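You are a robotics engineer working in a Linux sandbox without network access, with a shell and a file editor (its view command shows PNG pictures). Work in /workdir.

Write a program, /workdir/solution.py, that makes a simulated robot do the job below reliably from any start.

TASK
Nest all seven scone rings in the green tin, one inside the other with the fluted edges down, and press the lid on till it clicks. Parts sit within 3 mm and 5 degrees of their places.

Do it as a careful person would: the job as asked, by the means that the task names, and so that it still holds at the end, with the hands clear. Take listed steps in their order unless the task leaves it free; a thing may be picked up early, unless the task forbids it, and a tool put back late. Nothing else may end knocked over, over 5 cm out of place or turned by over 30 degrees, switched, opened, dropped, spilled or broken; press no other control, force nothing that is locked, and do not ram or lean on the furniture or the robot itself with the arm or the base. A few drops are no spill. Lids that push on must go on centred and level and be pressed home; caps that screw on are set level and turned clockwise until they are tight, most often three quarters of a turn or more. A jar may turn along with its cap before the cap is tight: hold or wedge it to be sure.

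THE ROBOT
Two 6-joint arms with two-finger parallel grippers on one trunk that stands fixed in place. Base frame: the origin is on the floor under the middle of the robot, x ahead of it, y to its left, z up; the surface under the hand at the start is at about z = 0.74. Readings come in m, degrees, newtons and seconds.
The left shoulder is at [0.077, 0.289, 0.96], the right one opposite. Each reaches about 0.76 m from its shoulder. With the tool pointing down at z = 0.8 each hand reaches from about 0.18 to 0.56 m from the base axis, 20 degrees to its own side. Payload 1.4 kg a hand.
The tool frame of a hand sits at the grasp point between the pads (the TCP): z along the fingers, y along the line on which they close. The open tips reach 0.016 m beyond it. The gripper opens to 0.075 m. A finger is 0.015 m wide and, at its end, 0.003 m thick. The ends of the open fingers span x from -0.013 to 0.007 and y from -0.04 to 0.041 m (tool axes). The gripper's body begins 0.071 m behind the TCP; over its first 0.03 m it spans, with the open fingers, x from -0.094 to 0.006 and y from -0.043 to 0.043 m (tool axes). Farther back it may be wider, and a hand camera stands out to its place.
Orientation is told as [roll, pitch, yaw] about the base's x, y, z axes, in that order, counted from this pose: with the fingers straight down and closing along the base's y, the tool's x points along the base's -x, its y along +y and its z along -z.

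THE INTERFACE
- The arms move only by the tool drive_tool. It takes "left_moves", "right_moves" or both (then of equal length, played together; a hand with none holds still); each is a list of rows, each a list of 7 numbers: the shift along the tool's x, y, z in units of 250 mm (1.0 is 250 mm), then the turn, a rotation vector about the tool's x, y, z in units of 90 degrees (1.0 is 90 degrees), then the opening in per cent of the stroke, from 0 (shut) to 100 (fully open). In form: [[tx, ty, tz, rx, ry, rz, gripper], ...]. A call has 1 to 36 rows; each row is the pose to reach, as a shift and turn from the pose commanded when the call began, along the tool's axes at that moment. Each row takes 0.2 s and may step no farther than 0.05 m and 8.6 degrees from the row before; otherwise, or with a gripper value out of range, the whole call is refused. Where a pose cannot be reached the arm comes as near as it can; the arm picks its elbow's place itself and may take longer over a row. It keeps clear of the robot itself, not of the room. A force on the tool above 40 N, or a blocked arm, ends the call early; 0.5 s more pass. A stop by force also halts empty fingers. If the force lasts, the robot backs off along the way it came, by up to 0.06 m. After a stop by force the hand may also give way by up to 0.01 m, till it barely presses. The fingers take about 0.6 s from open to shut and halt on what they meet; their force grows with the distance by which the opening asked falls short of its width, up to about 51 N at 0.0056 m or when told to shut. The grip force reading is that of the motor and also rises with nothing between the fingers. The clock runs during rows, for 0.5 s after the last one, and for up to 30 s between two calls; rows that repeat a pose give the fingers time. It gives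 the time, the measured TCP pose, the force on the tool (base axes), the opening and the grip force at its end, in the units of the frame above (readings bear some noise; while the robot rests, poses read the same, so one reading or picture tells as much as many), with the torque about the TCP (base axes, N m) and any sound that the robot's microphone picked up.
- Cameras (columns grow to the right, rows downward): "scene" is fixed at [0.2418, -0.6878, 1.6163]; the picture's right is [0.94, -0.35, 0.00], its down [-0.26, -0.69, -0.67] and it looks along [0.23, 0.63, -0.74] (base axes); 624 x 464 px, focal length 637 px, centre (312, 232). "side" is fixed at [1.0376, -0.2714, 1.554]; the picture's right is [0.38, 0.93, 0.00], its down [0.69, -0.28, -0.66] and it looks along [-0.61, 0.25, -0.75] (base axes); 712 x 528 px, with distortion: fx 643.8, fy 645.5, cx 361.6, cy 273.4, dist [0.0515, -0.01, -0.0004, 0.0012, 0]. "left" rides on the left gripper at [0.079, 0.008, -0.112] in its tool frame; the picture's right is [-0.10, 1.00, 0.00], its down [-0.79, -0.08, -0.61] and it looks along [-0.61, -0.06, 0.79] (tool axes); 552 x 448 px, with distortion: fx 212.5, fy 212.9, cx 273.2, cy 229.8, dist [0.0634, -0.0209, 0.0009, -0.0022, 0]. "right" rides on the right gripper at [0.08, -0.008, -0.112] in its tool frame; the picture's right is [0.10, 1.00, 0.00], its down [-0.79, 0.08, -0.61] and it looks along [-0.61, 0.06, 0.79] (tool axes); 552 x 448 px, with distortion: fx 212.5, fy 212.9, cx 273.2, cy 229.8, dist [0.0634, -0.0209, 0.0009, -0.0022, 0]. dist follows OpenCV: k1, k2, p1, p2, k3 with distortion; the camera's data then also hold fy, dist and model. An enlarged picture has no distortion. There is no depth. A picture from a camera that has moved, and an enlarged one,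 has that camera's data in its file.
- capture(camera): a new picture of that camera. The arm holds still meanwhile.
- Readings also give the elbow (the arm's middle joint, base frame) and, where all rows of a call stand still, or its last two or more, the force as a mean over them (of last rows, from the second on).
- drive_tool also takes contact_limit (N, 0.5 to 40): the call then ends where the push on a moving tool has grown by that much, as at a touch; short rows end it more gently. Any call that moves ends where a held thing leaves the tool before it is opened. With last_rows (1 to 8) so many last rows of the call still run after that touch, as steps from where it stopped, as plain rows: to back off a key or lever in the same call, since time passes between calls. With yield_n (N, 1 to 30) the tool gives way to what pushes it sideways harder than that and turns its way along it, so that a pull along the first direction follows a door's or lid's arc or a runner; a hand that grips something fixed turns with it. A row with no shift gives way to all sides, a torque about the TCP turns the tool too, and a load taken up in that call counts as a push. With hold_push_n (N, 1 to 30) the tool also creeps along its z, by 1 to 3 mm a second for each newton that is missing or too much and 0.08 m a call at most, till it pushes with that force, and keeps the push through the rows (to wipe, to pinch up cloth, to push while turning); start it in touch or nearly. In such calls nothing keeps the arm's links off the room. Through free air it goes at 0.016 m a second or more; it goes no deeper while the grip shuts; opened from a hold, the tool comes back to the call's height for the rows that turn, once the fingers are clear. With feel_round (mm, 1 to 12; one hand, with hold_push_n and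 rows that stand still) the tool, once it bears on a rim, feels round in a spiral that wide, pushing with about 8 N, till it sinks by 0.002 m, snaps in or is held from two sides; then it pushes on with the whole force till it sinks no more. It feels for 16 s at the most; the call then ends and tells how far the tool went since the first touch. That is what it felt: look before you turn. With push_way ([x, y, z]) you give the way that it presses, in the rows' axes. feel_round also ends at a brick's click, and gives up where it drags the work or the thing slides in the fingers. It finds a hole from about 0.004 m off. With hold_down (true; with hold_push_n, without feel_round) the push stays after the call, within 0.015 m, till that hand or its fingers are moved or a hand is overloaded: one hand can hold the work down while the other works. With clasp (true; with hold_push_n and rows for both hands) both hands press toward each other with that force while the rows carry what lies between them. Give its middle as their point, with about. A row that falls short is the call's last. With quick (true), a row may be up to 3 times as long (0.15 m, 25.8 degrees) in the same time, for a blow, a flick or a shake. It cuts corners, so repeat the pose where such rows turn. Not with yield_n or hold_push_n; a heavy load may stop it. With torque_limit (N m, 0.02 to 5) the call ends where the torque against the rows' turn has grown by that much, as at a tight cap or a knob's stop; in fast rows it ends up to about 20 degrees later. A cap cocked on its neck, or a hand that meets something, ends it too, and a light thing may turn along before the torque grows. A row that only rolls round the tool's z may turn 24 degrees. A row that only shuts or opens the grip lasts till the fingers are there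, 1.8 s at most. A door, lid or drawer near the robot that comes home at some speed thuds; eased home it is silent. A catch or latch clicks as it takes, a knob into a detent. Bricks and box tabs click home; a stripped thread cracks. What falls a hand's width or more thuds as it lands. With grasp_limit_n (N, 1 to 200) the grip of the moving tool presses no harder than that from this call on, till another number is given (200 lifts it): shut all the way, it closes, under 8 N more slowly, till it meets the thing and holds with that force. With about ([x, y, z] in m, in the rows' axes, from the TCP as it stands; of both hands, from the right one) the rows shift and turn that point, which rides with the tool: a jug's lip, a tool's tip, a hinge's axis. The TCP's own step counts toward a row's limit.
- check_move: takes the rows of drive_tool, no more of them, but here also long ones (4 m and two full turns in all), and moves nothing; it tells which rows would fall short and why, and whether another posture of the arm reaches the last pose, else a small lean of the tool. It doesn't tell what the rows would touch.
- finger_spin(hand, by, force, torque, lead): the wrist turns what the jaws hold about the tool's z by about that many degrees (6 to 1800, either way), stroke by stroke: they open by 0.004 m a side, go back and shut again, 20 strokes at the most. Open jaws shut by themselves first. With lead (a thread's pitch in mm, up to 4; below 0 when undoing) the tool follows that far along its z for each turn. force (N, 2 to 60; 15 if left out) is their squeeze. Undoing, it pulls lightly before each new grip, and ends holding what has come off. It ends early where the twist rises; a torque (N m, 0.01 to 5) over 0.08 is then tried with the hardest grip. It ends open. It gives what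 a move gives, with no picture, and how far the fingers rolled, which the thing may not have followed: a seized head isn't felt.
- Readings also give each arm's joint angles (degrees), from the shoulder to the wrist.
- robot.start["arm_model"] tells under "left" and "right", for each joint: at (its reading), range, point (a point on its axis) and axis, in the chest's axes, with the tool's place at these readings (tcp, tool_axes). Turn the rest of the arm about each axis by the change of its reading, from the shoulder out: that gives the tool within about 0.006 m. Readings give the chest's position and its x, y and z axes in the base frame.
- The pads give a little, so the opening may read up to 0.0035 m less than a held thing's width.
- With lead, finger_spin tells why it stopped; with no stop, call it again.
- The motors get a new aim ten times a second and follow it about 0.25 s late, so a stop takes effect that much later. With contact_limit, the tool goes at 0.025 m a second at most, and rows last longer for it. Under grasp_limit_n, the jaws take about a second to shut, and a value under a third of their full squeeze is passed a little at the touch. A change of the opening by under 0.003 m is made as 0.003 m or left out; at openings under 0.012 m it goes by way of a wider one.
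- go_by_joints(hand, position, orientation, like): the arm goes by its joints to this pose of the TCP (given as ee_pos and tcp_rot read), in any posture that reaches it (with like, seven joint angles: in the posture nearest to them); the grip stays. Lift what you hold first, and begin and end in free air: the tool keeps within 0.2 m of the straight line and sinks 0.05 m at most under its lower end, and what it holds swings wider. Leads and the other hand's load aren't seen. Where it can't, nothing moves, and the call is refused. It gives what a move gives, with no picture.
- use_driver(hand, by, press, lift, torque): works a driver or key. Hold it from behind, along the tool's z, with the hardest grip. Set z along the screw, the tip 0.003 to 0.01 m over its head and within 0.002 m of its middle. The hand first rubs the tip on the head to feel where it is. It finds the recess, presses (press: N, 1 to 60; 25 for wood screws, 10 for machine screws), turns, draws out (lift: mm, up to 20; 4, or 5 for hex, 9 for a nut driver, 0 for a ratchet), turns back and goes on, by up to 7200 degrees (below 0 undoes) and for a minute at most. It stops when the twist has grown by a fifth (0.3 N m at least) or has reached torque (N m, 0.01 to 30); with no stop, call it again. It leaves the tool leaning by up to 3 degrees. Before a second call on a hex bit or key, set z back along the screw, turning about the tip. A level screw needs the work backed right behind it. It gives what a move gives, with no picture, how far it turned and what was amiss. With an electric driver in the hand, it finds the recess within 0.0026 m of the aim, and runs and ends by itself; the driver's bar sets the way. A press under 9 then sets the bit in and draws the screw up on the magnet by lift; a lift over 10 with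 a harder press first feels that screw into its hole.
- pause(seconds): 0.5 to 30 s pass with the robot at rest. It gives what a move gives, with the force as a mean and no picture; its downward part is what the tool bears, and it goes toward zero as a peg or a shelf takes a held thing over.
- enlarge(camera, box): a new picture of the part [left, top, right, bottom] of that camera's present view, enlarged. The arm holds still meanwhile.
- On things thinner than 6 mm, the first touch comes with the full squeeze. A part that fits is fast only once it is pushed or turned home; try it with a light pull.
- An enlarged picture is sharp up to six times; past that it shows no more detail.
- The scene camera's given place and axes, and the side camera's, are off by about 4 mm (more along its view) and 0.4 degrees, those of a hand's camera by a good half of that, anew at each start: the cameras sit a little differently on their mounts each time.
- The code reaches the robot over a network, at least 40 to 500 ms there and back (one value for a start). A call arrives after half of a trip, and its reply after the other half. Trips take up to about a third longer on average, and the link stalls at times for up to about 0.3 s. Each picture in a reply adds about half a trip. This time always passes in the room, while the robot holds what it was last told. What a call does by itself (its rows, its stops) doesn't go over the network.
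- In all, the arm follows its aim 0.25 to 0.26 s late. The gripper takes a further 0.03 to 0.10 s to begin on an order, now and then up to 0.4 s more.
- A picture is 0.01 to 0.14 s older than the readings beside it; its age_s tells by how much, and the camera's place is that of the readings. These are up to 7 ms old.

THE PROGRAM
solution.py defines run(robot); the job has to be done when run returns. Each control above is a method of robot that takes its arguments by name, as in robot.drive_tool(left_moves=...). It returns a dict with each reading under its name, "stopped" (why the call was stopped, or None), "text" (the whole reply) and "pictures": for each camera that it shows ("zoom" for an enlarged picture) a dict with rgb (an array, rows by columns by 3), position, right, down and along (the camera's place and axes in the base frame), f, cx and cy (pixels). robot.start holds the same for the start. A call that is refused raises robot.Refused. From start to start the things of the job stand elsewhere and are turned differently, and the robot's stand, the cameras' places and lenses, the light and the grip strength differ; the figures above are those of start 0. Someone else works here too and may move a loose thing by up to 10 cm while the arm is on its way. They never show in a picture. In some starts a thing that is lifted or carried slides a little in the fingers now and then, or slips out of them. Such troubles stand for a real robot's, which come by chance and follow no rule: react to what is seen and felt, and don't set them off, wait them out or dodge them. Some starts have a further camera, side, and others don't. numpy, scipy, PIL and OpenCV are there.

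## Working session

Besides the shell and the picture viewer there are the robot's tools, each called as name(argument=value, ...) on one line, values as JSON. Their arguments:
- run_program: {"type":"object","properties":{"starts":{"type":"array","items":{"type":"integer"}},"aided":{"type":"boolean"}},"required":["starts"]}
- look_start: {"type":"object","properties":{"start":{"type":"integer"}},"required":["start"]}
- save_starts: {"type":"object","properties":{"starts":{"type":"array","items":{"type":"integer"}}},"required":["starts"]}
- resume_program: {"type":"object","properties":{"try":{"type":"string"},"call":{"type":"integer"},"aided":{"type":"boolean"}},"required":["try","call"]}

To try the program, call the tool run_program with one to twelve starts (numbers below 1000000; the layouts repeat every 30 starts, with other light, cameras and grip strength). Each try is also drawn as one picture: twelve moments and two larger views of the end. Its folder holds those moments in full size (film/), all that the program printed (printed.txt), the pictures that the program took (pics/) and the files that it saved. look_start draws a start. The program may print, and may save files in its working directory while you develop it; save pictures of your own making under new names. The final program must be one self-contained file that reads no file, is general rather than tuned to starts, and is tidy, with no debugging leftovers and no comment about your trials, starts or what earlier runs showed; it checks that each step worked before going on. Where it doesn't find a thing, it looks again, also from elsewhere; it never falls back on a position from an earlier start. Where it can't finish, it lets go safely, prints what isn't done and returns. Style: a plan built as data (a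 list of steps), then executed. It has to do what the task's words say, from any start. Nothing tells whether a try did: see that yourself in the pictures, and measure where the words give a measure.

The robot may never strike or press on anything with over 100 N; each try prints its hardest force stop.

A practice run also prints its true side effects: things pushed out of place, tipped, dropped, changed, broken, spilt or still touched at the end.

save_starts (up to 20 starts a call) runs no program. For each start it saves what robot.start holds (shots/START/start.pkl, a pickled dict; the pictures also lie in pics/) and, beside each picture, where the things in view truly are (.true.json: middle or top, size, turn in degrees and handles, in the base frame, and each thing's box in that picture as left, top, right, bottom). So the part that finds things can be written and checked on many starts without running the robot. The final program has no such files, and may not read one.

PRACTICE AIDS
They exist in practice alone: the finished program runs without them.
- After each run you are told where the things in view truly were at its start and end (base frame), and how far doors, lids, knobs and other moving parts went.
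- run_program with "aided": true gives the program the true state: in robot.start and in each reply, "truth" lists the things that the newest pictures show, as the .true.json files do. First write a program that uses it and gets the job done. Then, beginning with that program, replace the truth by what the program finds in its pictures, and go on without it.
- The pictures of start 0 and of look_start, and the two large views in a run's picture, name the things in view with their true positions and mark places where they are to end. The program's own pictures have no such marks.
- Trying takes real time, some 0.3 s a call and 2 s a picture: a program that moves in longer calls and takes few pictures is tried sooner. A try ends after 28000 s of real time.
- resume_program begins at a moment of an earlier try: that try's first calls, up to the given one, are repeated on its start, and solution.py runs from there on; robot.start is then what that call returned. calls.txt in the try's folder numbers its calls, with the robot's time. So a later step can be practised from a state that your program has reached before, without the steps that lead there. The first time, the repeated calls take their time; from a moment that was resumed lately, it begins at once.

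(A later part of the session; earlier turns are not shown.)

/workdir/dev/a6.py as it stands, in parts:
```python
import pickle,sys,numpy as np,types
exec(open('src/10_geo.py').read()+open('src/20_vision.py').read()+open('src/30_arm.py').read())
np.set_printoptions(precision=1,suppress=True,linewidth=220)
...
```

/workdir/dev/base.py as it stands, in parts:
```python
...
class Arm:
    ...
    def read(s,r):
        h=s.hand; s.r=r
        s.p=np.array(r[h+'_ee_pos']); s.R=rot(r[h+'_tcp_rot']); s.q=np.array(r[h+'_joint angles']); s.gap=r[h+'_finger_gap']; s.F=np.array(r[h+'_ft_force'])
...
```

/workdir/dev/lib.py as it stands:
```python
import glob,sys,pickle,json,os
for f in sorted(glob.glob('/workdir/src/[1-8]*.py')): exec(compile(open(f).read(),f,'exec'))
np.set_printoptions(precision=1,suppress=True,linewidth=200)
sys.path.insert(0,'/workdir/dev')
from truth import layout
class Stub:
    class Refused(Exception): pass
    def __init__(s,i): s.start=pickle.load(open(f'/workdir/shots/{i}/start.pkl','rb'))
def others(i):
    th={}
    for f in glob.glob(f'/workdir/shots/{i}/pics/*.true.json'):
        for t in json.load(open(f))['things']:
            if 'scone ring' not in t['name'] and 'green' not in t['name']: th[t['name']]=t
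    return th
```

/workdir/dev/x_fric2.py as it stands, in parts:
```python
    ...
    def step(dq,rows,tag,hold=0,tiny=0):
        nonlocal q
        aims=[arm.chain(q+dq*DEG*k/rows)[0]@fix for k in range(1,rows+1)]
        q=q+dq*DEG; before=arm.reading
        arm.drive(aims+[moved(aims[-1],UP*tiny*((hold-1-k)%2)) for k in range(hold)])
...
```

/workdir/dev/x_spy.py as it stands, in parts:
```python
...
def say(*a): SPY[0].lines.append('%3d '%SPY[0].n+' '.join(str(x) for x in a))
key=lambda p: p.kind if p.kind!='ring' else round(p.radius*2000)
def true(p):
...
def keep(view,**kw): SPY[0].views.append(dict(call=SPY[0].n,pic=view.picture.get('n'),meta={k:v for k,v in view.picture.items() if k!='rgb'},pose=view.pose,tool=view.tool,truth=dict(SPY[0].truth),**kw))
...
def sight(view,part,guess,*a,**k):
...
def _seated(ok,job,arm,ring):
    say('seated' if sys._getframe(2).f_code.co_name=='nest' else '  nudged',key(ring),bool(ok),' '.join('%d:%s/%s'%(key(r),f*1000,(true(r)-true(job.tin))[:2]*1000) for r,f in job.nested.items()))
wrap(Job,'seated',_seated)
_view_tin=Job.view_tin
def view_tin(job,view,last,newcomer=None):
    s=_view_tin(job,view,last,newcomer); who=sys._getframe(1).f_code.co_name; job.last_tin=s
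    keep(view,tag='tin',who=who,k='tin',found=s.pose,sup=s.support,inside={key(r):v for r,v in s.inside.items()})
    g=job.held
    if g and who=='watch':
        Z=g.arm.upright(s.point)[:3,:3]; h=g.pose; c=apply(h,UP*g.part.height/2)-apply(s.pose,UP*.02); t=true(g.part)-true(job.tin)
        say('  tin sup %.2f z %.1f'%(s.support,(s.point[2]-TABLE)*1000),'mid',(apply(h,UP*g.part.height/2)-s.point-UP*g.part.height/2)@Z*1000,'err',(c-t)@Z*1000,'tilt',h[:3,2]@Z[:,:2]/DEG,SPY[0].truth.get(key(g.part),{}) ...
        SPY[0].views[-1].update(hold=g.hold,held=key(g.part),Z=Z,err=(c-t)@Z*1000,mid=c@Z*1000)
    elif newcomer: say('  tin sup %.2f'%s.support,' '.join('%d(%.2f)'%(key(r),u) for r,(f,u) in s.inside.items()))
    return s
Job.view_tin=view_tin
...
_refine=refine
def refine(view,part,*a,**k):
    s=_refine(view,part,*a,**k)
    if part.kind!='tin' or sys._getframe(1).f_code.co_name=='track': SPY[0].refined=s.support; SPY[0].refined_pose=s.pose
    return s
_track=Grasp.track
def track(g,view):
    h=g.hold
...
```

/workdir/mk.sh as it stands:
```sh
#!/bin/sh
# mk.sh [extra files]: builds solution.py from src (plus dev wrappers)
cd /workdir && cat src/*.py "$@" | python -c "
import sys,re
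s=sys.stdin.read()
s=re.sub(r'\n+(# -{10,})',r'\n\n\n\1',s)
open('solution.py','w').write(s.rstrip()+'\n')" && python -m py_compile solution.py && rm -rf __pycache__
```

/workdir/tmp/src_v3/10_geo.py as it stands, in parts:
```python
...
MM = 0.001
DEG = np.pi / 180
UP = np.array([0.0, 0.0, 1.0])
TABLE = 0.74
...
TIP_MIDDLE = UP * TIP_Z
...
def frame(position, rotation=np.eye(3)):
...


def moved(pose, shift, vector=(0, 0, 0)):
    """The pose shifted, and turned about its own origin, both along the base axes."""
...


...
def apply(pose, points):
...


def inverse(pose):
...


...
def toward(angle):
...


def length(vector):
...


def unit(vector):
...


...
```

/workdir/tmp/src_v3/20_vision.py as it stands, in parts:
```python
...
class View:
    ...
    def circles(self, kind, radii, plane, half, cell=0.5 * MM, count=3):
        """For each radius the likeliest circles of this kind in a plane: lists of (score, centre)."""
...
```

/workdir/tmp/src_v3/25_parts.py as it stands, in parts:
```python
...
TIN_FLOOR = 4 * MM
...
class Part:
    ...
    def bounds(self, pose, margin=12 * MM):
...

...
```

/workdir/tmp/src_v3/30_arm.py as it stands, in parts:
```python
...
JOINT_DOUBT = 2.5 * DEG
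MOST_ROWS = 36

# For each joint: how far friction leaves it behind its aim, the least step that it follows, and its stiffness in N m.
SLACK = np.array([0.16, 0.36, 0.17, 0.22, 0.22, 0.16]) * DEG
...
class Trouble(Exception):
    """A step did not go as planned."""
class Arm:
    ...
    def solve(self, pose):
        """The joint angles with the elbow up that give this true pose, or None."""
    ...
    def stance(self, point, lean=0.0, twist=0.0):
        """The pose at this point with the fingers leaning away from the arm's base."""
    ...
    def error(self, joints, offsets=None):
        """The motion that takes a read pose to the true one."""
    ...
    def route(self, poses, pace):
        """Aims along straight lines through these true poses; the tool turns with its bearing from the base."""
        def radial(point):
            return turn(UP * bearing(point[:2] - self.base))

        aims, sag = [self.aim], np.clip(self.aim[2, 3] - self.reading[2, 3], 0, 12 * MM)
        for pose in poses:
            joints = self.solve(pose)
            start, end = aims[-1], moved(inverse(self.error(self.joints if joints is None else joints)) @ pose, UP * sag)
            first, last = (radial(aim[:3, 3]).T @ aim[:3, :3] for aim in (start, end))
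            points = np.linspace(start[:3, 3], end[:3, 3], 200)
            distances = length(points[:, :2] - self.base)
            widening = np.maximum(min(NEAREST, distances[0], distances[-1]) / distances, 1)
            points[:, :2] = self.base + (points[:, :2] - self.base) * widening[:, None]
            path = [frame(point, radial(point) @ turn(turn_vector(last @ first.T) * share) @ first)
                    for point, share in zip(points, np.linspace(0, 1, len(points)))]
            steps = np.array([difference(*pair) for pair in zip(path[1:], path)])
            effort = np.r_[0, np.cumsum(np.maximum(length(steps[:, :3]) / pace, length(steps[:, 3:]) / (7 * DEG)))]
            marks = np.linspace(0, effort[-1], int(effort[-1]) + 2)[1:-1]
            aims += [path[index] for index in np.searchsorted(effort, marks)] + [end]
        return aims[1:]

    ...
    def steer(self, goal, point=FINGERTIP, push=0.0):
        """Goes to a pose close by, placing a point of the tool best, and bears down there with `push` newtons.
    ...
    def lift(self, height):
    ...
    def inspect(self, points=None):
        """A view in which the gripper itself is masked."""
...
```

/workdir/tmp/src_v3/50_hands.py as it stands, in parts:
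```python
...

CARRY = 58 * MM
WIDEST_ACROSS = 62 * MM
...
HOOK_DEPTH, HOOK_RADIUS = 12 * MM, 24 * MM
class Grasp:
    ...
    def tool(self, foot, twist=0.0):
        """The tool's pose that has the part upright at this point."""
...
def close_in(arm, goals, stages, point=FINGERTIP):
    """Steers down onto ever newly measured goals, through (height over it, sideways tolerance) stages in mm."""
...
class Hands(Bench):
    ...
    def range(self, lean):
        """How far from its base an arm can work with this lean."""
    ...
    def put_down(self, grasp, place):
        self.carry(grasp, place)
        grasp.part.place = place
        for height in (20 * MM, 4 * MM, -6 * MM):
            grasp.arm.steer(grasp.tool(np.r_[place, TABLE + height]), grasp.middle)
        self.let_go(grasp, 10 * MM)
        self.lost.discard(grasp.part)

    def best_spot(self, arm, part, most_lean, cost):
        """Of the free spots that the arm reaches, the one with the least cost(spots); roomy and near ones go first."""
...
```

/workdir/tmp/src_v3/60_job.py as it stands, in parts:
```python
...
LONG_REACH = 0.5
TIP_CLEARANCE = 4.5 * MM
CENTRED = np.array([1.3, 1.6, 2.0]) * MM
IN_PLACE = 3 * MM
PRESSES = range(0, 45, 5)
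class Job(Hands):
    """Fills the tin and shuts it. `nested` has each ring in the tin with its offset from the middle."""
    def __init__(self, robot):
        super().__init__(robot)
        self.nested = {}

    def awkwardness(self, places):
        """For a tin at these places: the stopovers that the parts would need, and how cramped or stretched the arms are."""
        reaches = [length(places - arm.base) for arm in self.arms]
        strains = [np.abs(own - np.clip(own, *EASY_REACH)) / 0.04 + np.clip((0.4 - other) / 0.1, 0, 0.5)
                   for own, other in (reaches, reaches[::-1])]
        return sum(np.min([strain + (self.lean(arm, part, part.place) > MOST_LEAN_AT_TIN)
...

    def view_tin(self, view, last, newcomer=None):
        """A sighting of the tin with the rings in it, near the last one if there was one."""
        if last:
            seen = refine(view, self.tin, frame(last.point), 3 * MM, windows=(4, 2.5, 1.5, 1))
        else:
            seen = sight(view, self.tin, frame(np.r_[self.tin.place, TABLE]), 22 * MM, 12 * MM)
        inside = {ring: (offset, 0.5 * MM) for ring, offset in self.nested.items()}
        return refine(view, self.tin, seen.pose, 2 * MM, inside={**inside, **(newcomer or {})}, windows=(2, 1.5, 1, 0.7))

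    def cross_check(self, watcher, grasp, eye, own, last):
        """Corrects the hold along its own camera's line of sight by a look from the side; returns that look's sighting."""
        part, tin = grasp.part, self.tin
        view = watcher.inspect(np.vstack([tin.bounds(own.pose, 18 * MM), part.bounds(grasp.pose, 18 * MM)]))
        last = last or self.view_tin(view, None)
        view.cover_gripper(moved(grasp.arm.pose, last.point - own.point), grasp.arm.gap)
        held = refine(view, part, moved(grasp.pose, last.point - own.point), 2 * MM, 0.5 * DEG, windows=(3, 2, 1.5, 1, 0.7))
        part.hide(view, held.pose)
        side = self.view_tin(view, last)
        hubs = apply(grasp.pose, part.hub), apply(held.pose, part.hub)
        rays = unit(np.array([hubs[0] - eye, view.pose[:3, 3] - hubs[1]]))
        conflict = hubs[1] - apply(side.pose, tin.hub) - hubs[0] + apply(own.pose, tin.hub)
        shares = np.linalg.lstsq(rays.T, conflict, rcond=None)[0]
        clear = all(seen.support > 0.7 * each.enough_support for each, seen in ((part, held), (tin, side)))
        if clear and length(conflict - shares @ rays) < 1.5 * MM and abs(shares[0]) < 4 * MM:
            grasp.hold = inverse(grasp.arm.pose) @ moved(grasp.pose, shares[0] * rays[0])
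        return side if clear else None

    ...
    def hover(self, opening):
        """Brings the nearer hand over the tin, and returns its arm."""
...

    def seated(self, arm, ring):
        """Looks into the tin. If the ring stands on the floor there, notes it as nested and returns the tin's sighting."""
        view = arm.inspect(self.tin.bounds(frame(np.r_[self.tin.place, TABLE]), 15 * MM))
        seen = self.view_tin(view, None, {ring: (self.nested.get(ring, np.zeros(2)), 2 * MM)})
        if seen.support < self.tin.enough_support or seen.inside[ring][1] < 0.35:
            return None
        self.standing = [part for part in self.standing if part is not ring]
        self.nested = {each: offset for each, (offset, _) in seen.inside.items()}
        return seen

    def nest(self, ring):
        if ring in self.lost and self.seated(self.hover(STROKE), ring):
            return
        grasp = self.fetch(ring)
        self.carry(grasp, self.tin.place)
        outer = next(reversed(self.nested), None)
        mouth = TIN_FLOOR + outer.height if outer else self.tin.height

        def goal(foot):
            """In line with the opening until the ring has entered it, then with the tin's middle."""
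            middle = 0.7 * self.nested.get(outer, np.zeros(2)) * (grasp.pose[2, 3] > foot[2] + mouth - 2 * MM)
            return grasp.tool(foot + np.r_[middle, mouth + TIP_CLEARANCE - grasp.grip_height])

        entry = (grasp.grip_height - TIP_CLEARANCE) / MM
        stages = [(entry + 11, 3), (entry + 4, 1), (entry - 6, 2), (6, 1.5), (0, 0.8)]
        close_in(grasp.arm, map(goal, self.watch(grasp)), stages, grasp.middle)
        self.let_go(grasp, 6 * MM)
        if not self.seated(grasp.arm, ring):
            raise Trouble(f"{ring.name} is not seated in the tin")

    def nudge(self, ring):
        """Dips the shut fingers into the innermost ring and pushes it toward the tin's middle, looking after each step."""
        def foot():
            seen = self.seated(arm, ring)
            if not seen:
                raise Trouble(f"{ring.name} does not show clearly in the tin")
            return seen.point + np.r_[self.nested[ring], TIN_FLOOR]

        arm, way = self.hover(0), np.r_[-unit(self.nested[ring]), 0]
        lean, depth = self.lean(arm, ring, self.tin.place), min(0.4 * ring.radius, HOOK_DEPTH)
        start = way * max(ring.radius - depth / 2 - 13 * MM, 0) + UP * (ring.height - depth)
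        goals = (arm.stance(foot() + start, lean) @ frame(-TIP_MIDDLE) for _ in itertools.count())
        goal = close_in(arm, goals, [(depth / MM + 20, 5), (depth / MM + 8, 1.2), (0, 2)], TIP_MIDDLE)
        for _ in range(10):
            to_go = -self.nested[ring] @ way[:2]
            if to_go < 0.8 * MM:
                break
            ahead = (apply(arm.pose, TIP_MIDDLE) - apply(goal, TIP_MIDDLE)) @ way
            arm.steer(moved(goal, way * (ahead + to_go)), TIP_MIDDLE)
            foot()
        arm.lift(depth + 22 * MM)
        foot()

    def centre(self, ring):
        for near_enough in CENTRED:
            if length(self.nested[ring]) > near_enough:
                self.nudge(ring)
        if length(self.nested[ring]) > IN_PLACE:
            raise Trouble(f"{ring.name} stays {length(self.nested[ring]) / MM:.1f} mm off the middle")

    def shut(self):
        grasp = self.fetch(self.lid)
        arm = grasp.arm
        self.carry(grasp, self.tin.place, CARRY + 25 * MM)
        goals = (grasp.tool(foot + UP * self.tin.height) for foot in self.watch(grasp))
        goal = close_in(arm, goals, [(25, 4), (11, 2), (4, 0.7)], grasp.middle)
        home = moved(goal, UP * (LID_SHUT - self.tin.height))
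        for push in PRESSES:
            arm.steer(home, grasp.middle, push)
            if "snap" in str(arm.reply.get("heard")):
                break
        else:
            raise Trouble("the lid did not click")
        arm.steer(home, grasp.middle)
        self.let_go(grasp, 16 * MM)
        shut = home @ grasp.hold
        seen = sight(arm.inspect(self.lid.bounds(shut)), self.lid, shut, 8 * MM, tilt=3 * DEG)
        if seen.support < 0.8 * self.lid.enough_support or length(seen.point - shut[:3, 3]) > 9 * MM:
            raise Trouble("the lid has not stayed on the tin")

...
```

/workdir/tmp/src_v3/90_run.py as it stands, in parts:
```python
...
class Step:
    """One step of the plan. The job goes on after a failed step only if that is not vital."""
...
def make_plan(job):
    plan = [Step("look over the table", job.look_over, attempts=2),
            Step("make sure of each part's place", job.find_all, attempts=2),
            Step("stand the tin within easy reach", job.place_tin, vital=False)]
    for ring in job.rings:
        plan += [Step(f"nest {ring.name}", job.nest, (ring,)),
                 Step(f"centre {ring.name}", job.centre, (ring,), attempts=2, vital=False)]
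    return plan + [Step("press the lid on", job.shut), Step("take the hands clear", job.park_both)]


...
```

```bash
cd /workdir; python - <<'E'
import re
def sub(f,a,b):
    s=open(f).read(); assert s.count(a)==1,(f,a,s.count(a)); open(f,'w').write(s.replace(a,b))
f='src/30_arm.py'
sub(f,'MOST_ROWS = 36\n','MOST_ROWS = 36\nELBOW_PACE = 4.5 * DEG\n')
sub(f,'''        """Aims along straight lines through these true poses; the tool turns with its bearing from the base."""
''','''        """Aims along straight lines through these true poses; the tool turns with its bearing from the base.

        The elbow is kept slow, or else the forearm would swing.
        """
''')
sub(f,'''        aims, sag = [self.aim], np.clip(self.aim[2, 3] - self.reading[2, 3], 0, 12 * MM)
        for pose in poses:
            joints = self.solve(pose)
            start, end = aims[-1], moved(inverse(self.error(self.joints if joints is None else joints)) @ pose, UP * sag)
''','''        aims, joints, sag = [self.aim], self.joints, np.clip(self.aim[2, 3] - self.reading[2, 3], 0, 12 * MM)
        for pose in poses:
            before, solution = joints, self.solve(pose)
            joints = before if solution is None else solution
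            start, end = aims[-1], moved(inverse(self.error(joints)) @ pose, UP * sag)
''')
sub(f,'''            marks = np.linspace(0, effort[-1], int(effort[-1]) + 2)[1:-1]
''','''            marks = np.linspace(0, effort[-1], int(max(effort[-1], abs(joints - before)[2] / ELBOW_PACE)) + 2)[1:-1]
''')
f='src/50_hands.py'
sub(f,'CARRY = 58 * MM','CARRY = 64 * MM')
sub(f,'''        for height in (20 * MM, 4 * MM, -6 * MM):
            grasp.arm.steer(grasp.tool(np.r_[place, TABLE + height]), grasp.middle)
''','''        for height in (20 * MM, 4 * MM, -6 * MM):
            grasp.arm.steer(grasp.tool(np.r_[place, TABLE + height]), grasp.middle)
            if grasp.pose[2, 3] > TABLE + max(height, 0) + 12 * MM:
                self.lost.update(self.standing)
                raise Trouble(f"something stands where {grasp.part.name} was to go")
''')
f='src/60_job.py'
sub(f,'TIP_CLEARANCE = 4.5 * MM\n','TIP_CLEARANCE = 4.5 * MM\nRING_PLAY = 4.5 * MM\n')
s=open(f).read()
a=s.index('    def view_tin('); b=s.index('    def cross_check(')
s=s[:a]+'''    def spot_tin(self, view):
        return sight(view, self.tin, frame(np.r_[self.tin.place, TABLE]), 22 * MM, 12 * MM)

    def view_tin(self, view, last):
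        """A sighting of the tin with the rings in it, near the last one if there was one."""
        seen = refine(view, self.tin, frame(last.point), 3 * MM, windows=(4, 2.5, 1.5, 1)) if last else self.spot_tin(view)
        inside = {ring: (offset, 0.5 * MM) for ring, offset in self.nested.items()}
        return refine(view, self.tin, seen.pose, 2 * MM, inside=inside, windows=(2, 1.5, 1, 0.7))

'''+s[b:]
a=s.index('    def seated('); b=s.index('    def nest(')
s=s[:a]+'''    def seated(self, arm, ring):
        """Looks into the tin. If the ring stands on its floor, notes it and all around it as nested and returns the sighting."""
        view = arm.inspect(self.tin.bounds(frame(np.r_[self.tin.place, TABLE]), 15 * MM))
        pose, inside, offset = self.spot_tin(view).pose, {}, np.zeros(2)
        for each in self.rings[:self.rings.index(ring) + 1]:
            plane = moved(pose, np.r_[offset, TIN_FLOOR]) @ frame(each.hub)
            _, centre = view.circles("ring", [each.rim[0]], plane, RING_PLAY)[0][0]
            offset = offset + centre[:2] - plane[:2, 3]
            inside[each] = offset, 1 * MM
        seen = refine(view, self.tin, pose, 2 * MM, inside=inside, windows=(1.5, 1, 0.7))
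        if seen.support < self.tin.enough_support or seen.inside[ring][1] < 0.35:
            return None
        self.standing = [part for part in self.standing if part is not ring]
        self.nested = {each: offset for each, (offset, _) in seen.inside.items()}
        return seen

'''+s[b:]
a=s.index('    def nudge('); b=s.index('    def shut(')
s=s[:a]+'''    def nudge(self, ring):
        """Dips the shut fingers into the innermost ring and pushes till this ring is in the middle, looking after each step."""
        def foot():
            seen = self.seated(arm, inner)
            if not seen:
                raise Trouble(f"{inner.name} does not show clearly in the tin")
            return seen.point + np.r_[self.nested[inner], TIN_FLOOR]

        arm, inner, way = self.hover(0), self.innermost, np.r_[-unit(self.nested[ring]), 0]
        lean, depth = self.lean(arm, inner, self.tin.place), min(0.4 * inner.radius, HOOK_DEPTH)
        start = way * max(inner.radius - depth / 2 - 13 * MM, 0) + UP * (inner.height - depth)
        goals = (arm.stance(foot() + start, lean) @ frame(-TIP_MIDDLE) for _ in itertools.count())
        goal = close_in(arm, goals, [(depth / MM + 20, 5), (depth / MM + 8, 1.2), (0, 2)], TIP_MIDDLE)
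        for _ in range(10 + round((ring.radius - inner.radius) / (2 * MM))):
            to_go = -self.nested[ring] @ way[:2]
            if to_go < 0.8 * MM:
                break
            ahead = (apply(arm.pose, TIP_MIDDLE) - apply(goal, TIP_MIDDLE)) @ way
            arm.steer(moved(goal, way * (ahead + to_go)), TIP_MIDDLE)
            foot()
        arm.lift(depth + 22 * MM)
        foot()

    def centre(self):
        """Nudges the rings that stand off the middle, from the outside in."""
        for near_enough, ring in itertools.product(CENTRED, self.nested):
            if length(self.nested[ring]) > (near_enough if ring is self.innermost else OUTER_CENTRED):
                self.nudge(ring)
        for ring, offset in self.nested.items():
            if length(offset) > IN_PLACE:
                raise Trouble(f"{ring.name} stays {length(offset) / MM:.1f} mm off the middle")

'''+s[b:]
s=s.replace('IN_PLACE = 3 * MM','OUTER_CENTRED, IN_PLACE = 2.3 * MM, 3 * MM')
s=s.replace('''        self.nested = {}

''','''        self.nested = {}

    @property
    def innermost(self):
        return next(reversed(self.nested), None)

''')
s=s.replace("outer = next(reversed(self.nested), None)","outer = self.innermost")
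open(f,'w').write(s)
sub('src/90_run.py','Step(f"centre {ring.name}", job.centre, (ring,), attempts=2, vital=False)','Step(f"centre {ring.name}", job.centre, attempts=2, vital=False)')
f='dev/x_spy.py'
sub(f,'def view_tin(job,view,last,newcomer=None):\n    s=_view_tin(job,view,last,newcomer);','def view_tin(job,view,last):\n    s=_view_tin(job,view,last);')
sub(f,"""    elif newcomer: say('  tin sup %.2f'%s.support,' '.join('%d(%.2f)'%(key(r),u) for r,(f,u) in s.inside.items()))
""","")
sub(f,"""    s=_refine(view,part,*a,**k)
""","""    s=_refine(view,part,*a,**k)
    if sys._getframe(1).f_code.co_name=='seated':
        keep(view,tag='tin',who='seated',k='tin',found=s.pose,sup=s.support,inside={key(r):v for r,v in s.inside.items()})
        say('  tin sup %.2f'%s.support,' '.join('%d(%.2f)'%(key(r),u) for r,(f,u) in s.inside.items()))
""")
E
./mk.sh dev/x_spy.py; cat dev/x_off.py; cat tmp/lay2.py | head -30; grep -n -B12 -A3 '!!' runs/031_start154/trace.txt | cut -c1-170 | head -70
```

```text
# dev: lands every ring off centre on purpose
_goals=Job.goals; RNG=np.random.default_rng()
def goals(job,g,target):
    if g.part.kind=='ring':
        outer=next(reversed(job.nested),None); o=job.nested[outer] if outer else np.zeros(2)
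        a=bearing(o)+RNG.uniform(-1.2,1.2) if outer else RNG.uniform(0,6.3)
        target=np.r_[toward(a)*2.5*MM,target[2]]
    return _goals(job,g,target)
Job.goals=goals
import sys; sys.path.insert(0,'dev')
from lib import *
for i in range(30):
    j=Job(Stub(i)); L=layout(i)
    for p in j.standing:
        v=L[p.kind if p.kind!='ring' else round(p.radius*2000)]; p.place=np.array(v['centre'] if isinstance(v,dict) else v)[:2]; j.bare.append(p.place)
    spots=j.free_spots(j.tin); arm=j.nearest_arm(j.tin.place); a0=j.awkwardness(j.tin.place); t0=j.tin.place; out=''
    if a0>=j.awkwardness(spots).min()+3:
        j.tin.place=j.best_spot(arm,j.tin,max(j.lean(arm,j.tin,t0),30*DEG),j.awkwardness); out='-> %s aw %.1f room %.0f'%((j.tin.place*1000).round(),j.awkwardness(j.tin.place),j.room(j.tin,j.tin.place)*1000)
    print(i,(t0*1000).round(),'aw %.1f best %.1f'%(a0,j.awkwardness(spots).min()),out,'reach',[round(float(length(j.tin.place-a.base)),2) for a in j.arms])
print((j.ranges*1000).round())
64-127   sight view_tin tin sup 0.48 d [ 1.8 -0.5 -5.1] z -5.1 tilt [0.  0.4] vs true [-0.5 -2.9]
65-127     cross right tin 0.56 held 0.35 by [ 0. -0. -0.] err [-0.6 -1.   0.4]
66-129   tin sup 0.55 z -2.3 mid [ 0.1 -0.4 51.4] err [-0.5 -0.7  0.4] tilt [-0.1  0.2] 1 F [ 0.6 -0.9 -0.2]
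67-130     cross right tin 0.55 held 0.49 by [-0.5  0.2  0.4] err [-1.  -0.5  0.8]
68-132   tin sup 0.58 z -2.7 mid [-0.2  1.2 42.4] err [-0.5 -0.   0.4] tilt [0.2 0.1] 1 F [-0.6  0.6  0. ]
69-133     cross right tin 0.55 held 0.52 by [ 0.1 -0.  -0.1] err [-0.4 -0.1  0.3]
70-135   tin sup 0.58 z -2.2 mid [-0.4  0.8 43.5] err [-0.7 -0.4  0.5] tilt [0.6 0.2] 2 F [-1.9  1.1 -0.1]
71-136     cross right tin 0.55 held 0.49 by [-0.2  0.1  0.1] err [-0.8 -0.3  0.6]
72-138   tin sup 0.58 z -3.0 mid [ 4.7  0.9 40.5] err [ 0.3 -0.7  0.5] tilt [-0.6  0.2] 1 F [0.7 0.3 3.1]
73-139     cross right tin 0.54 held 0.49 by [-0.5  0.2  0.3] err [-0.1 -0.5  0.8]
74-141   tin sup 0.58 z -2.9 mid [ 5.8  1.3 40.4] err [-0.5 -0.9  0.4] tilt [-1.   0.3] 0 F [0.3 0.2 5.5]
75-142     cross right tin 0.54 held 0.50 by [ 0.2 -0.1 -0.1] err [-0.3 -1.   0.3]
76:142 !! Could not nest the 90 mm ring: something is in the left hand's way.
77-150 put down 90 [500. 320.]
78-153   sight view_tin tin sup 0.55 d [ 0.5 -2.  -3.2] z -3.2 tilt [-0.6  0.6] vs true [-3.2 -5.6]
79-153   tin sup 0.55 90(0.05)
--
152-264     cross right tin 0.52 held 0.59 by [-0.3  0.1  0.3] err [ 0.1 -0.6  0.1]
153-266   tin sup 0.56 z -3.5 mid [ 0.1 -0.4 23.5] err [-0.6 -0.8  0.5] tilt [ 0.1 -0.1] 1 F [-0.1  0.2  0.8]
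154-267     cross right tin 0.52 held 0.59 by [ 0.2 -0.1 -0.2] err [-0.4 -0.9  0.3]
155-269   tin sup 0.55 z -3.3 mid [ 0.7 -0.9 16.2] err [-0.2 -0.3  0.2] tilt [-0.4 -0. ] 0 F [0.2 0.4 0.2]
156-270     cross right tin 0.51 held 0.59 by [-0.1  0.   0.1] err [-0.3 -0.2  0.3]
157-272   tin sup 0.55 z -3.2 mid [-0.5 -0.2 15.6] err [-1.2 -0.6  0.6] tilt [-0.3 -0.2] 0 F [-0.9  0.3 -0.6]
158-273     cross right tin 0.50 held 0.58 by [ 0.2 -0.1 -0.2] err [-0.9 -0.6  0.4]
159-276   sight view_tin tin sup 0.55 d [ 0.2 -0.8 -2.6] z -2.6 tilt [-0.7  0.4] vs true [-4.3 -3.5]
160-276   tin sup 0.55 90(0.77) 80(0.76) 70(0.53)
161-276 seated 70 True 90:[ 1.2 -0.5]/[1. 0.] 80:[-0.2 -0.6]/[0. 0.] 70:[-0.1  0.7]/[0. 1.]
162-281   sight follow 60 sup 0.59 d [-3.6 -1.2  3.2] z 3.2 tilt [ 0.3 -0.2] vs true [-5.4  2.2]
163-283   sight follow 60 sup 0.59 d [-0.4 -0.6  1.1] z 2.7 tilt [ 0.4 -0.2] vs true [-5.5  2.2]
164:284 !! Could not nest the 60 mm ring: the left arm stopped short (out of reach).
165-287   sight view_tin tin sup 0.53 d [ 0.7 -3.1 -3.3] z -3.3 tilt [-0.5  0.7] vs true [-3.8 -5.8]
166-287   tin sup 0.52 90(0.76) 80(0.75) 70(0.53) 60(0.05)
167-287 seated 60 False 90:[ 1.2 -0.5]/[1. 0.] 80:[-0.2 -0.6]/[0. 0.] 70:[-0.1  0.7]/[0. 1.]
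--
337-513   tin sup 0.49 z -1.4 mid [-0.4  0.2 51.4] err [ 0.1 -0.7 -0.1] tilt [ 0.8 -0.1] 2 F [-1.8  0.8 -0.6]
338-514     cross right tin 0.55 held 0.47 by [-0.1  0.   0.1] err [-0.3  0.2  0. ]
339-516   tin sup 0.50 z -1.5 mid [-1.   0.1 43.1] err [-0.4 -0.9 -0.4] tilt [ 0.2 -0. ] 1 F [-3.3  0.5 -0.2]
340-517     cross right tin 0.58 held 0.41 by [-0.1  0.   0.1] err [-0.6 -0.9 -0.3]
341-519   tin sup 0.50 z -1.5 mid [ 0.2 -0.8 45.2] err [ 0.2  0.1 -0.3] tilt [0.3 0.2] 1 F [-1.2  0.7 -0.5]
342-520     cross right tin 0.58 held 0.46 by [-0.1  0.   0.1] err [ 0.   0.1 -0.2]
343-522   press 5 miss [-1.5  0.2 -0.5] [-0.1  0.6  0.6] F [ 3.7 -0.1  7.9] None
344-523   press 10 miss [-2.4 -1.3 -1.5] [-0.1  0.9  0.6] F [-2.6 -0.2  9.1] None
345-524   press 15 miss [-2.8 -0.8 -2.9] [-0.3  1.3  0.5] F [-0.4 -0.  14.8] None
346-525   press 20 miss [-4.3 -1.5 -4.3] [-0.3  2.   0.5] F [-1.3  0.4 19.2] None
347-526   press 25 miss [-7.8 -0.2 -7.4] [-0.3  1.9  0.7] F [ 1.2 -0.1 21.7] snap
348-530   sight shut lid sup 0.59 d [-0.9  0.3 -0.2] z 29.7 tilt [-1.   0.2] vs true [-2.9 -6.4]
349:532 !! All seven rings are nested in the tin and the lid has clicked on.
```

```bash
cd /workdir; cat > dev/x_off.py <<'E'
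# dev: shoves the rings off centre on purpose, once or twice a run
RNG=np.random.default_rng(); BIAS={}; SHOVE={70:80,30:int(RNG.choice([40,50,60]))}
_seated2=Job.seated
def seated(job,arm,ring):
    r=_seated2(job,arm,ring)
    if r:
        for k,b in BIAS.items(): job.nested[k]=job.nested[k]+b
    return r
Job.seated=seated
_centre=Job.centre
def centre(job):
    k=SHOVE.pop(key(job.innermost),None)
    if k:
        ring=[r for r in job.rings if key(r)==k][0]; BIAS[ring]=toward(RNG.uniform(0,6.3))*3.6*MM; job.nested[ring]=job.nested[ring]+BIAS[ring]
        try: job.nudge(ring)
        finally: job.nested[ring]=job.nested[ring]-BIAS.pop(ring)
        say('SHOVED',k,' '.join('%d:%s'%(key(r),f*1000) for r,f in job.nested.items()))
    _centre(job)
    if k: say('RECENTRED',k,' '.join('%d:%s'%(key(r),(true(r)-true(job.tin))[:2]*1000) for r,f in job.nested.items()))
Job.centre=centre
E
sed -i "s/say('seated' if sys._getframe(2).f_code.co_name=='nest' else '  nudged'/say('seated' if 'nest' in (sys._getframe(2).f_code.co_name,sys._getframe(3).f_code.co_name) else '  nudged'/" dev/x_spy.py; ./mk.sh dev/x_spy.py dev/x_off.py; python tmp/lay2.py | head -3
```

```text
0 [570. -84.] aw 22.8 best 2.3 -> [400.  40.] aw 2.3 room 20 reach [0.43, 0.48]
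1 [539. -62.] aw 20.0 best 1.0 -> [340. -50.] aw 1.5 room 34 reach [0.45, 0.38]
2 [436. 119.] aw 4.0 best 2.9  reach [0.42, 0.56]
```

run_program(starts=[128,118,158,137,154,138], aided=true)

```text
start 128: the program ran to its end; ended at 792 s after 716 calls; force stops 0; side effects: none; picture: runs/033_start128/film.png
truly, at the start (base frame, m): green ring tin middle [0.592, 0.326, 0.76], turned -145.0 degrees; fluted scone ring middle [0.387, 0.265, 0.756], turned -157.0 degrees; fluted scone ring middle [0.469, 0.463, 0.756], turned 75.0 degrees; fluted scone ring middle [0.538, 0.12, 0.756], turned 99.0 degrees; fluted scone ring middle [0.274, 0.268, 0.756], turned -150.0 degrees; fluted scone ring middle [0.621, 0.196, 0.756], turned 50.0 degrees; fluted scone ring middle [0.396, 0.582, 0.756], turned 155.0 degrees; fluted scone ring middle [0.752, 0.112, 0.756], turned 45.0 degrees; green tin lid middle [0.292, 0.468, 0.757], turned 161.0 degrees
truly, at the end (base frame, m): green ring tin middle [0.497, 0.303, 0.76], turned -148.0 degrees; fluted scone ring middle [0.496, 0.302, 0.76], turned -145.0 degrees; fluted scone ring middle [0.496, 0.303, 0.76], turned 64.0 degrees; fluted scone ring middle [0.497, 0.302, 0.76], turned 119.0 degrees; fluted scone ring middle [0.495, 0.302, 0.76], turned -143.0 degrees; fluted scone ring middle [0.496, 0.302, 0.76], turned 61.0 degrees; fluted scone ring middle [0.497, 0.302, 0.76], turned 115.0 degrees; fluted scone ring middle [0.496, 0.303, 0.76], turned 59.0 degrees; green tin lid middle [0.497, 0.303, 0.788], turned 127.0 degrees
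716 All seven rings are nested in the tin and the lid has clicked on.

start 118: the program ran to its end; ended at 705 s after 640 calls; force stops 0; side effects: none; picture: runs/033_start118/film.png
truly, at the start (base frame, m): green ring tin middle [0.316, 0.404, 0.76], turned 24.0 degrees; fluted scone ring middle [0.321, 0.184, 0.756], turned -87.0 degrees; fluted scone ring middle [0.41, 0.307, 0.756], turned -89.0 degrees; fluted scone ring middle [0.534, -0.027, 0.756], turned 32.0 degrees; fluted scone ring middle [0.426, 0.468, 0.756], turned 33.0 degrees; fluted scone ring middle [0.485, 0.363, 0.756], turned -130.0 degrees; fluted scone ring middle [0.472, 0.101, 0.756], turned 19.0 degrees; fluted scone ring middle [0.581, 0.221, 0.756], turned 136.0 degrees; green tin lid middle [0.29, 0.652, 0.757], turned -52.0 degrees; leaflet middle [0.65, 0.473, 0.873], turned -45.0 degrees
truly, at the end (base frame, m): green ring tin middle [0.316, 0.404, 0.76], turned 24.0 degrees; fluted scone ring middle [0.316, 0.405, 0.76], turned -30.0 degrees; fluted scone ring middle [0.318, 0.405, 0.76], turned -62.0 degrees; fluted scone ring middle [0.316, 0.404, 0.76], turned 96.0 degrees; fluted scone ring middle [0.316, 0.404, 0.76], turned 31.0 degrees; fluted scone ring middle [0.316, 0.405, 0.76], turned -117.0 degrees; fluted scone ring middle [0.317, 0.404, 0.76], turned 68.0 degrees; fluted scone ring middle [0.316, 0.404, 0.76], turned 148.0 degrees; green tin lid middle [0.316, 0.404, 0.788], turned -87.0 degrees; leaflet middle [0.65, 0.473, 0.873], turned -45.0 degrees
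71 Could not nest the 90 mm ring: the 90 mm ring is no longer where it was.
640 All seven rings are nested in the tin and the lid has clicked on.

start 158: the program ran to its end; ended at 1162 s after 745 calls; force stops 0; side effects: none; picture: runs/033_start158/film.png
truly, at the start (base frame, m): green ring tin middle [0.592, 0.326, 0.76], turned -145.0 degrees; fluted scone ring middle [0.387, 0.265, 0.756], turned -157.0 degrees; fluted scone ring middle [0.469, 0.463, 0.756], turned 75.0 degrees; fluted scone ring middle [0.538, 0.12, 0.756], turned 99.0 degrees; fluted scone ring middle [0.274, 0.268, 0.756], turned -150.0 degrees; fluted scone ring middle [0.621, 0.196, 0.756], turned 50.0 degrees; fluted scone ring middle [0.396, 0.582, 0.756], turned 155.0 degrees; fluted scone ring middle [0.752, 0.112, 0.756], turned 45.0 degrees; green tin lid middle [0.292, 0.468, 0.757], turned 161.0 degrees
truly, at the end (base frame, m): green ring tin middle [0.503, 0.292, 0.76], turned -149.0 degrees; fluted scone ring middle [0.502, 0.294, 0.76], turned -166.0 degrees; fluted scone ring middle [0.503, 0.293, 0.76], turned 42.0 degrees; fluted scone ring middle [0.501, 0.291, 0.76], turned 111.0 degrees; fluted scone ring middle [0.503, 0.292, 0.76], turned -147.0 degrees; fluted scone ring middle [0.503, 0.292, 0.76], turned 49.0 degrees; fluted scone ring middle [0.504, 0.292, 0.76], turned 116.0 degrees; fluted scone ring middle [0.501, 0.292, 0.76], turned 57.0 degrees; green tin lid middle [0.503, 0.292, 0.788], turned 126.0 degrees
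358 Could not nest the 60 mm ring: the left arm stopped short (stopped in row 5 (left hand): the held thing left t
745 All seven rings are nested in the tin and the lid has clicked on.

start 137: the program ran to its end; ended at 524 s after 454 calls; force stops 0; side effects: none; picture: runs/033_start137/film.png
truly, at the start (base frame, m): green ring tin middle [0.597, -0.14, 0.76], turned 167.0 degrees; fluted scone ring middle [0.391, -0.008, 0.756], turned 103.0 degrees; fluted scone ring middle [0.414, 0.064, 0.756], turned -82.0 degrees; fluted scone ring middle [0.457, -0.185, 0.756], turned -170.0 degrees; fluted scone ring middle [0.398, 0.154, 0.756], turned -174.0 degrees; fluted scone ring middle [0.39, -0.092, 0.756], turned -124.0 degrees; fluted scone ring middle [0.583, 0.082, 0.756], turned 45.0 degrees; fluted scone ring middle [0.524, -0.345, 0.756], turned -163.0 degrees; green tin lid middle [0.583, 0.291, 0.757], turned 13.0 degrees; spare oven door middle [0.497, -0.623, 0.78], turned -90.0 degrees; black pivot nut middle [0.421, -0.732, 0.797], turned -90.0 degrees; brass keeper nut middle [0.389, -0.782, 0.8], turned -90.0 degrees; latch keeper middle [0.421, -0.782, 0.784], turned -90.0 degrees; brass keeper nut middle [0.453, -0.782, 0.8], turned -90.0 degrees; new latch middle [0.421, -0.788, 0.799], turned -90.0 degrees
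truly, at the end (base frame, m): green ring tin middle [0.498, -0.1, 0.76], turned 174.0 degrees; fluted scone ring middle [0.391, -0.008, 0.756], turned 103.0 degrees; fluted scone ring middle [0.414, 0.064, 0.756], turned -82.0 degrees; fluted scone ring middle [0.457, -0.185, 0.756], turned -170.0 degrees; fluted scone ring middle [0.307, 0.165, 0.756], turned -173.0 degrees; fluted scone ring middle [0.498, -0.1, 0.76], turned -133.0 degrees; fluted scone ring middle [0.499, -0.099, 0.76], turned 24.0 degrees; fluted scone ring middle [0.498, -0.1, 0.76], turned -133.0 degrees; green tin lid middle [0.583, 0.291, 0.757], turned 13.0 degrees; spare oven door middle [0.497, -0.623, 0.78], turned -90.0 degrees
366 Could not nest the 60 mm ring: the 60 mm ring is no longer where it was.
389 Could not nest the 60 mm ring: the right arm stopped short (out of reach).
405 Could not nest the 60 mm ring: the right arm stopped short (out of reach).
421 Could not nest the 60 mm ring: the right arm stopped short (out of reach).
437 Could not nest the 60 mm ring: the right arm stopped short (out of reach).
453 Could not nest the 60 mm ring: the right arm stopped short (out of reach).
454 Not done: nest the 60 mm ring; centre the 60 mm ring; nest the 50 mm ring; centre the 50 mm ring; nest the 40

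start 154: the program ran to its end; ended at 837 s after 644 calls; force stops 0; side effects: none; picture: runs/033_start154/film.png
truly, at the start (base frame, m): green ring tin middle [0.73, 0.188, 0.76], turned -153.0 degrees; fluted scone ring middle [0.318, 0.161, 0.756], turned 145.0 degrees; fluted scone ring middle [0.505, 0.45, 0.756], turned 55.0 degrees; fluted scone ring middle [0.564, 0.232, 0.756], turned 49.0 degrees; fluted scone ring middle [0.231, 0.33, 0.756], turned 50.0 degrees; fluted scone ring middle [0.381, 0.278, 0.756], turned 132.0 degrees; fluted scone ring middle [0.388, 0.463, 0.756], turned -151.0 degrees; fluted scone ring middle [0.553, 0.056, 0.756], turned -114.0 degrees; green tin lid middle [0.294, 0.557, 0.757], turned -148.0 degrees
truly, at the end (base frame, m): green ring tin middle [0.477, 0.164, 0.76], turned -161.0 degrees; fluted scone ring middle [0.477, 0.163, 0.76], turned 166.0 degrees; fluted scone ring middle [0.477, 0.162, 0.76], turned 16.0 degrees; fluted scone ring middle [0.476, 0.164, 0.76], turned 38.0 degrees; fluted scone ring middle [0.478, 0.164, 0.76], turned 60.0 degrees; fluted scone ring middle [0.477, 0.164, 0.76], turned 114.0 degrees; fluted scone ring middle [0.477, 0.163, 0.76], turned 160.0 degrees; fluted scone ring middle [0.477, 0.164, 0.76], turned -122.0 degrees; green tin lid middle [0.477, 0.164, 0.788], turned 143.0 degrees
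112 Could not nest the 90 mm ring: the 90 mm ring is no longer where it was.
340 Could not nest the 60 mm ring: the left arm stopped short (out of reach).
644 All seven rings are nested in the tin and the lid has clicked on.

start 138: the program ran to its end; ended at 1014 s after 927 calls; force stops 0; side effects: none; picture: runs/033_start138/film.png
truly, at the start (base frame, m): green ring tin middle [0.459, -0.091, 0.76], turned 112.0 degrees; fluted scone ring middle [0.283, 0.062, 0.756], turned -70.0 degrees; fluted scone ring middle [0.324, -0.021, 0.756], turned -41.0 degrees; fluted scone ring middle [0.635, -0.272, 0.756], turned 31.0 degrees; fluted scone ring middle [0.495, 0.072, 0.756], turned -120.0 degrees; fluted scone ring middle [0.627, -0.092, 0.756], turned -38.0 degrees; fluted scone ring middle [0.599, 0.071, 0.756], turned -177.0 degrees; fluted scone ring middle [0.347, -0.262, 0.756], turned -127.0 degrees; green tin lid middle [0.427, 0.226, 0.757], turned 15.0 degrees; spare oven door middle [0.497, -0.623, 0.78], turned -90.0 degrees; black pivot nut middle [0.421, -0.732, 0.797], turned -90.0 degrees; brass keeper nut middle [0.389, -0.782, 0.8], turned -90.0 degrees; latch keeper middle [0.421, -0.782, 0.784], turned -90.0 degrees; brass keeper nut middle [0.453, -0.782, 0.8], turned -90.0 degrees; new latch middle [0.421, -0.787, 0.799], turned -90.0 degrees
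truly, at the end (base frame, m): green ring tin middle [0.458, -0.092, 0.76], turned 112.0 degrees; fluted scone ring middle [0.458, -0.093, 0.76], turned -105.0 degrees; fluted scone ring middle [0.459, -0.092, 0.76], turned -65.0 degrees; fluted scone ring middle [0.457, -0.093, 0.76], turned 57.0 degrees; fluted scone ring middle [0.458, -0.092, 0.76], turned -139.0 degrees; fluted scone ring middle [0.458, -0.092, 0.76], turned -27.0 degrees; fluted scone ring middle [0.458, -0.092, 0.76], turned 152.0 degrees; fluted scone ring middle [0.457, -0.093, 0.76], turned -104.0 degrees; green tin lid middle [0.458, -0.092, 0.788], turned -27.0 degrees; spare oven door middle [0.497, -0.623, 0.78], turned -90.0 degrees; brass keeper nut middle [0.389, -0.782, 0.8], turned -90.0 degrees
321 Could not centre the 70 mm ring: the 70 mm ring does not show clearly in the tin.
657 Could not nest the 30 mm ring: something is in the right hand's way.
927 All seven rings are nested in the tin and the lid has clicked on.
```

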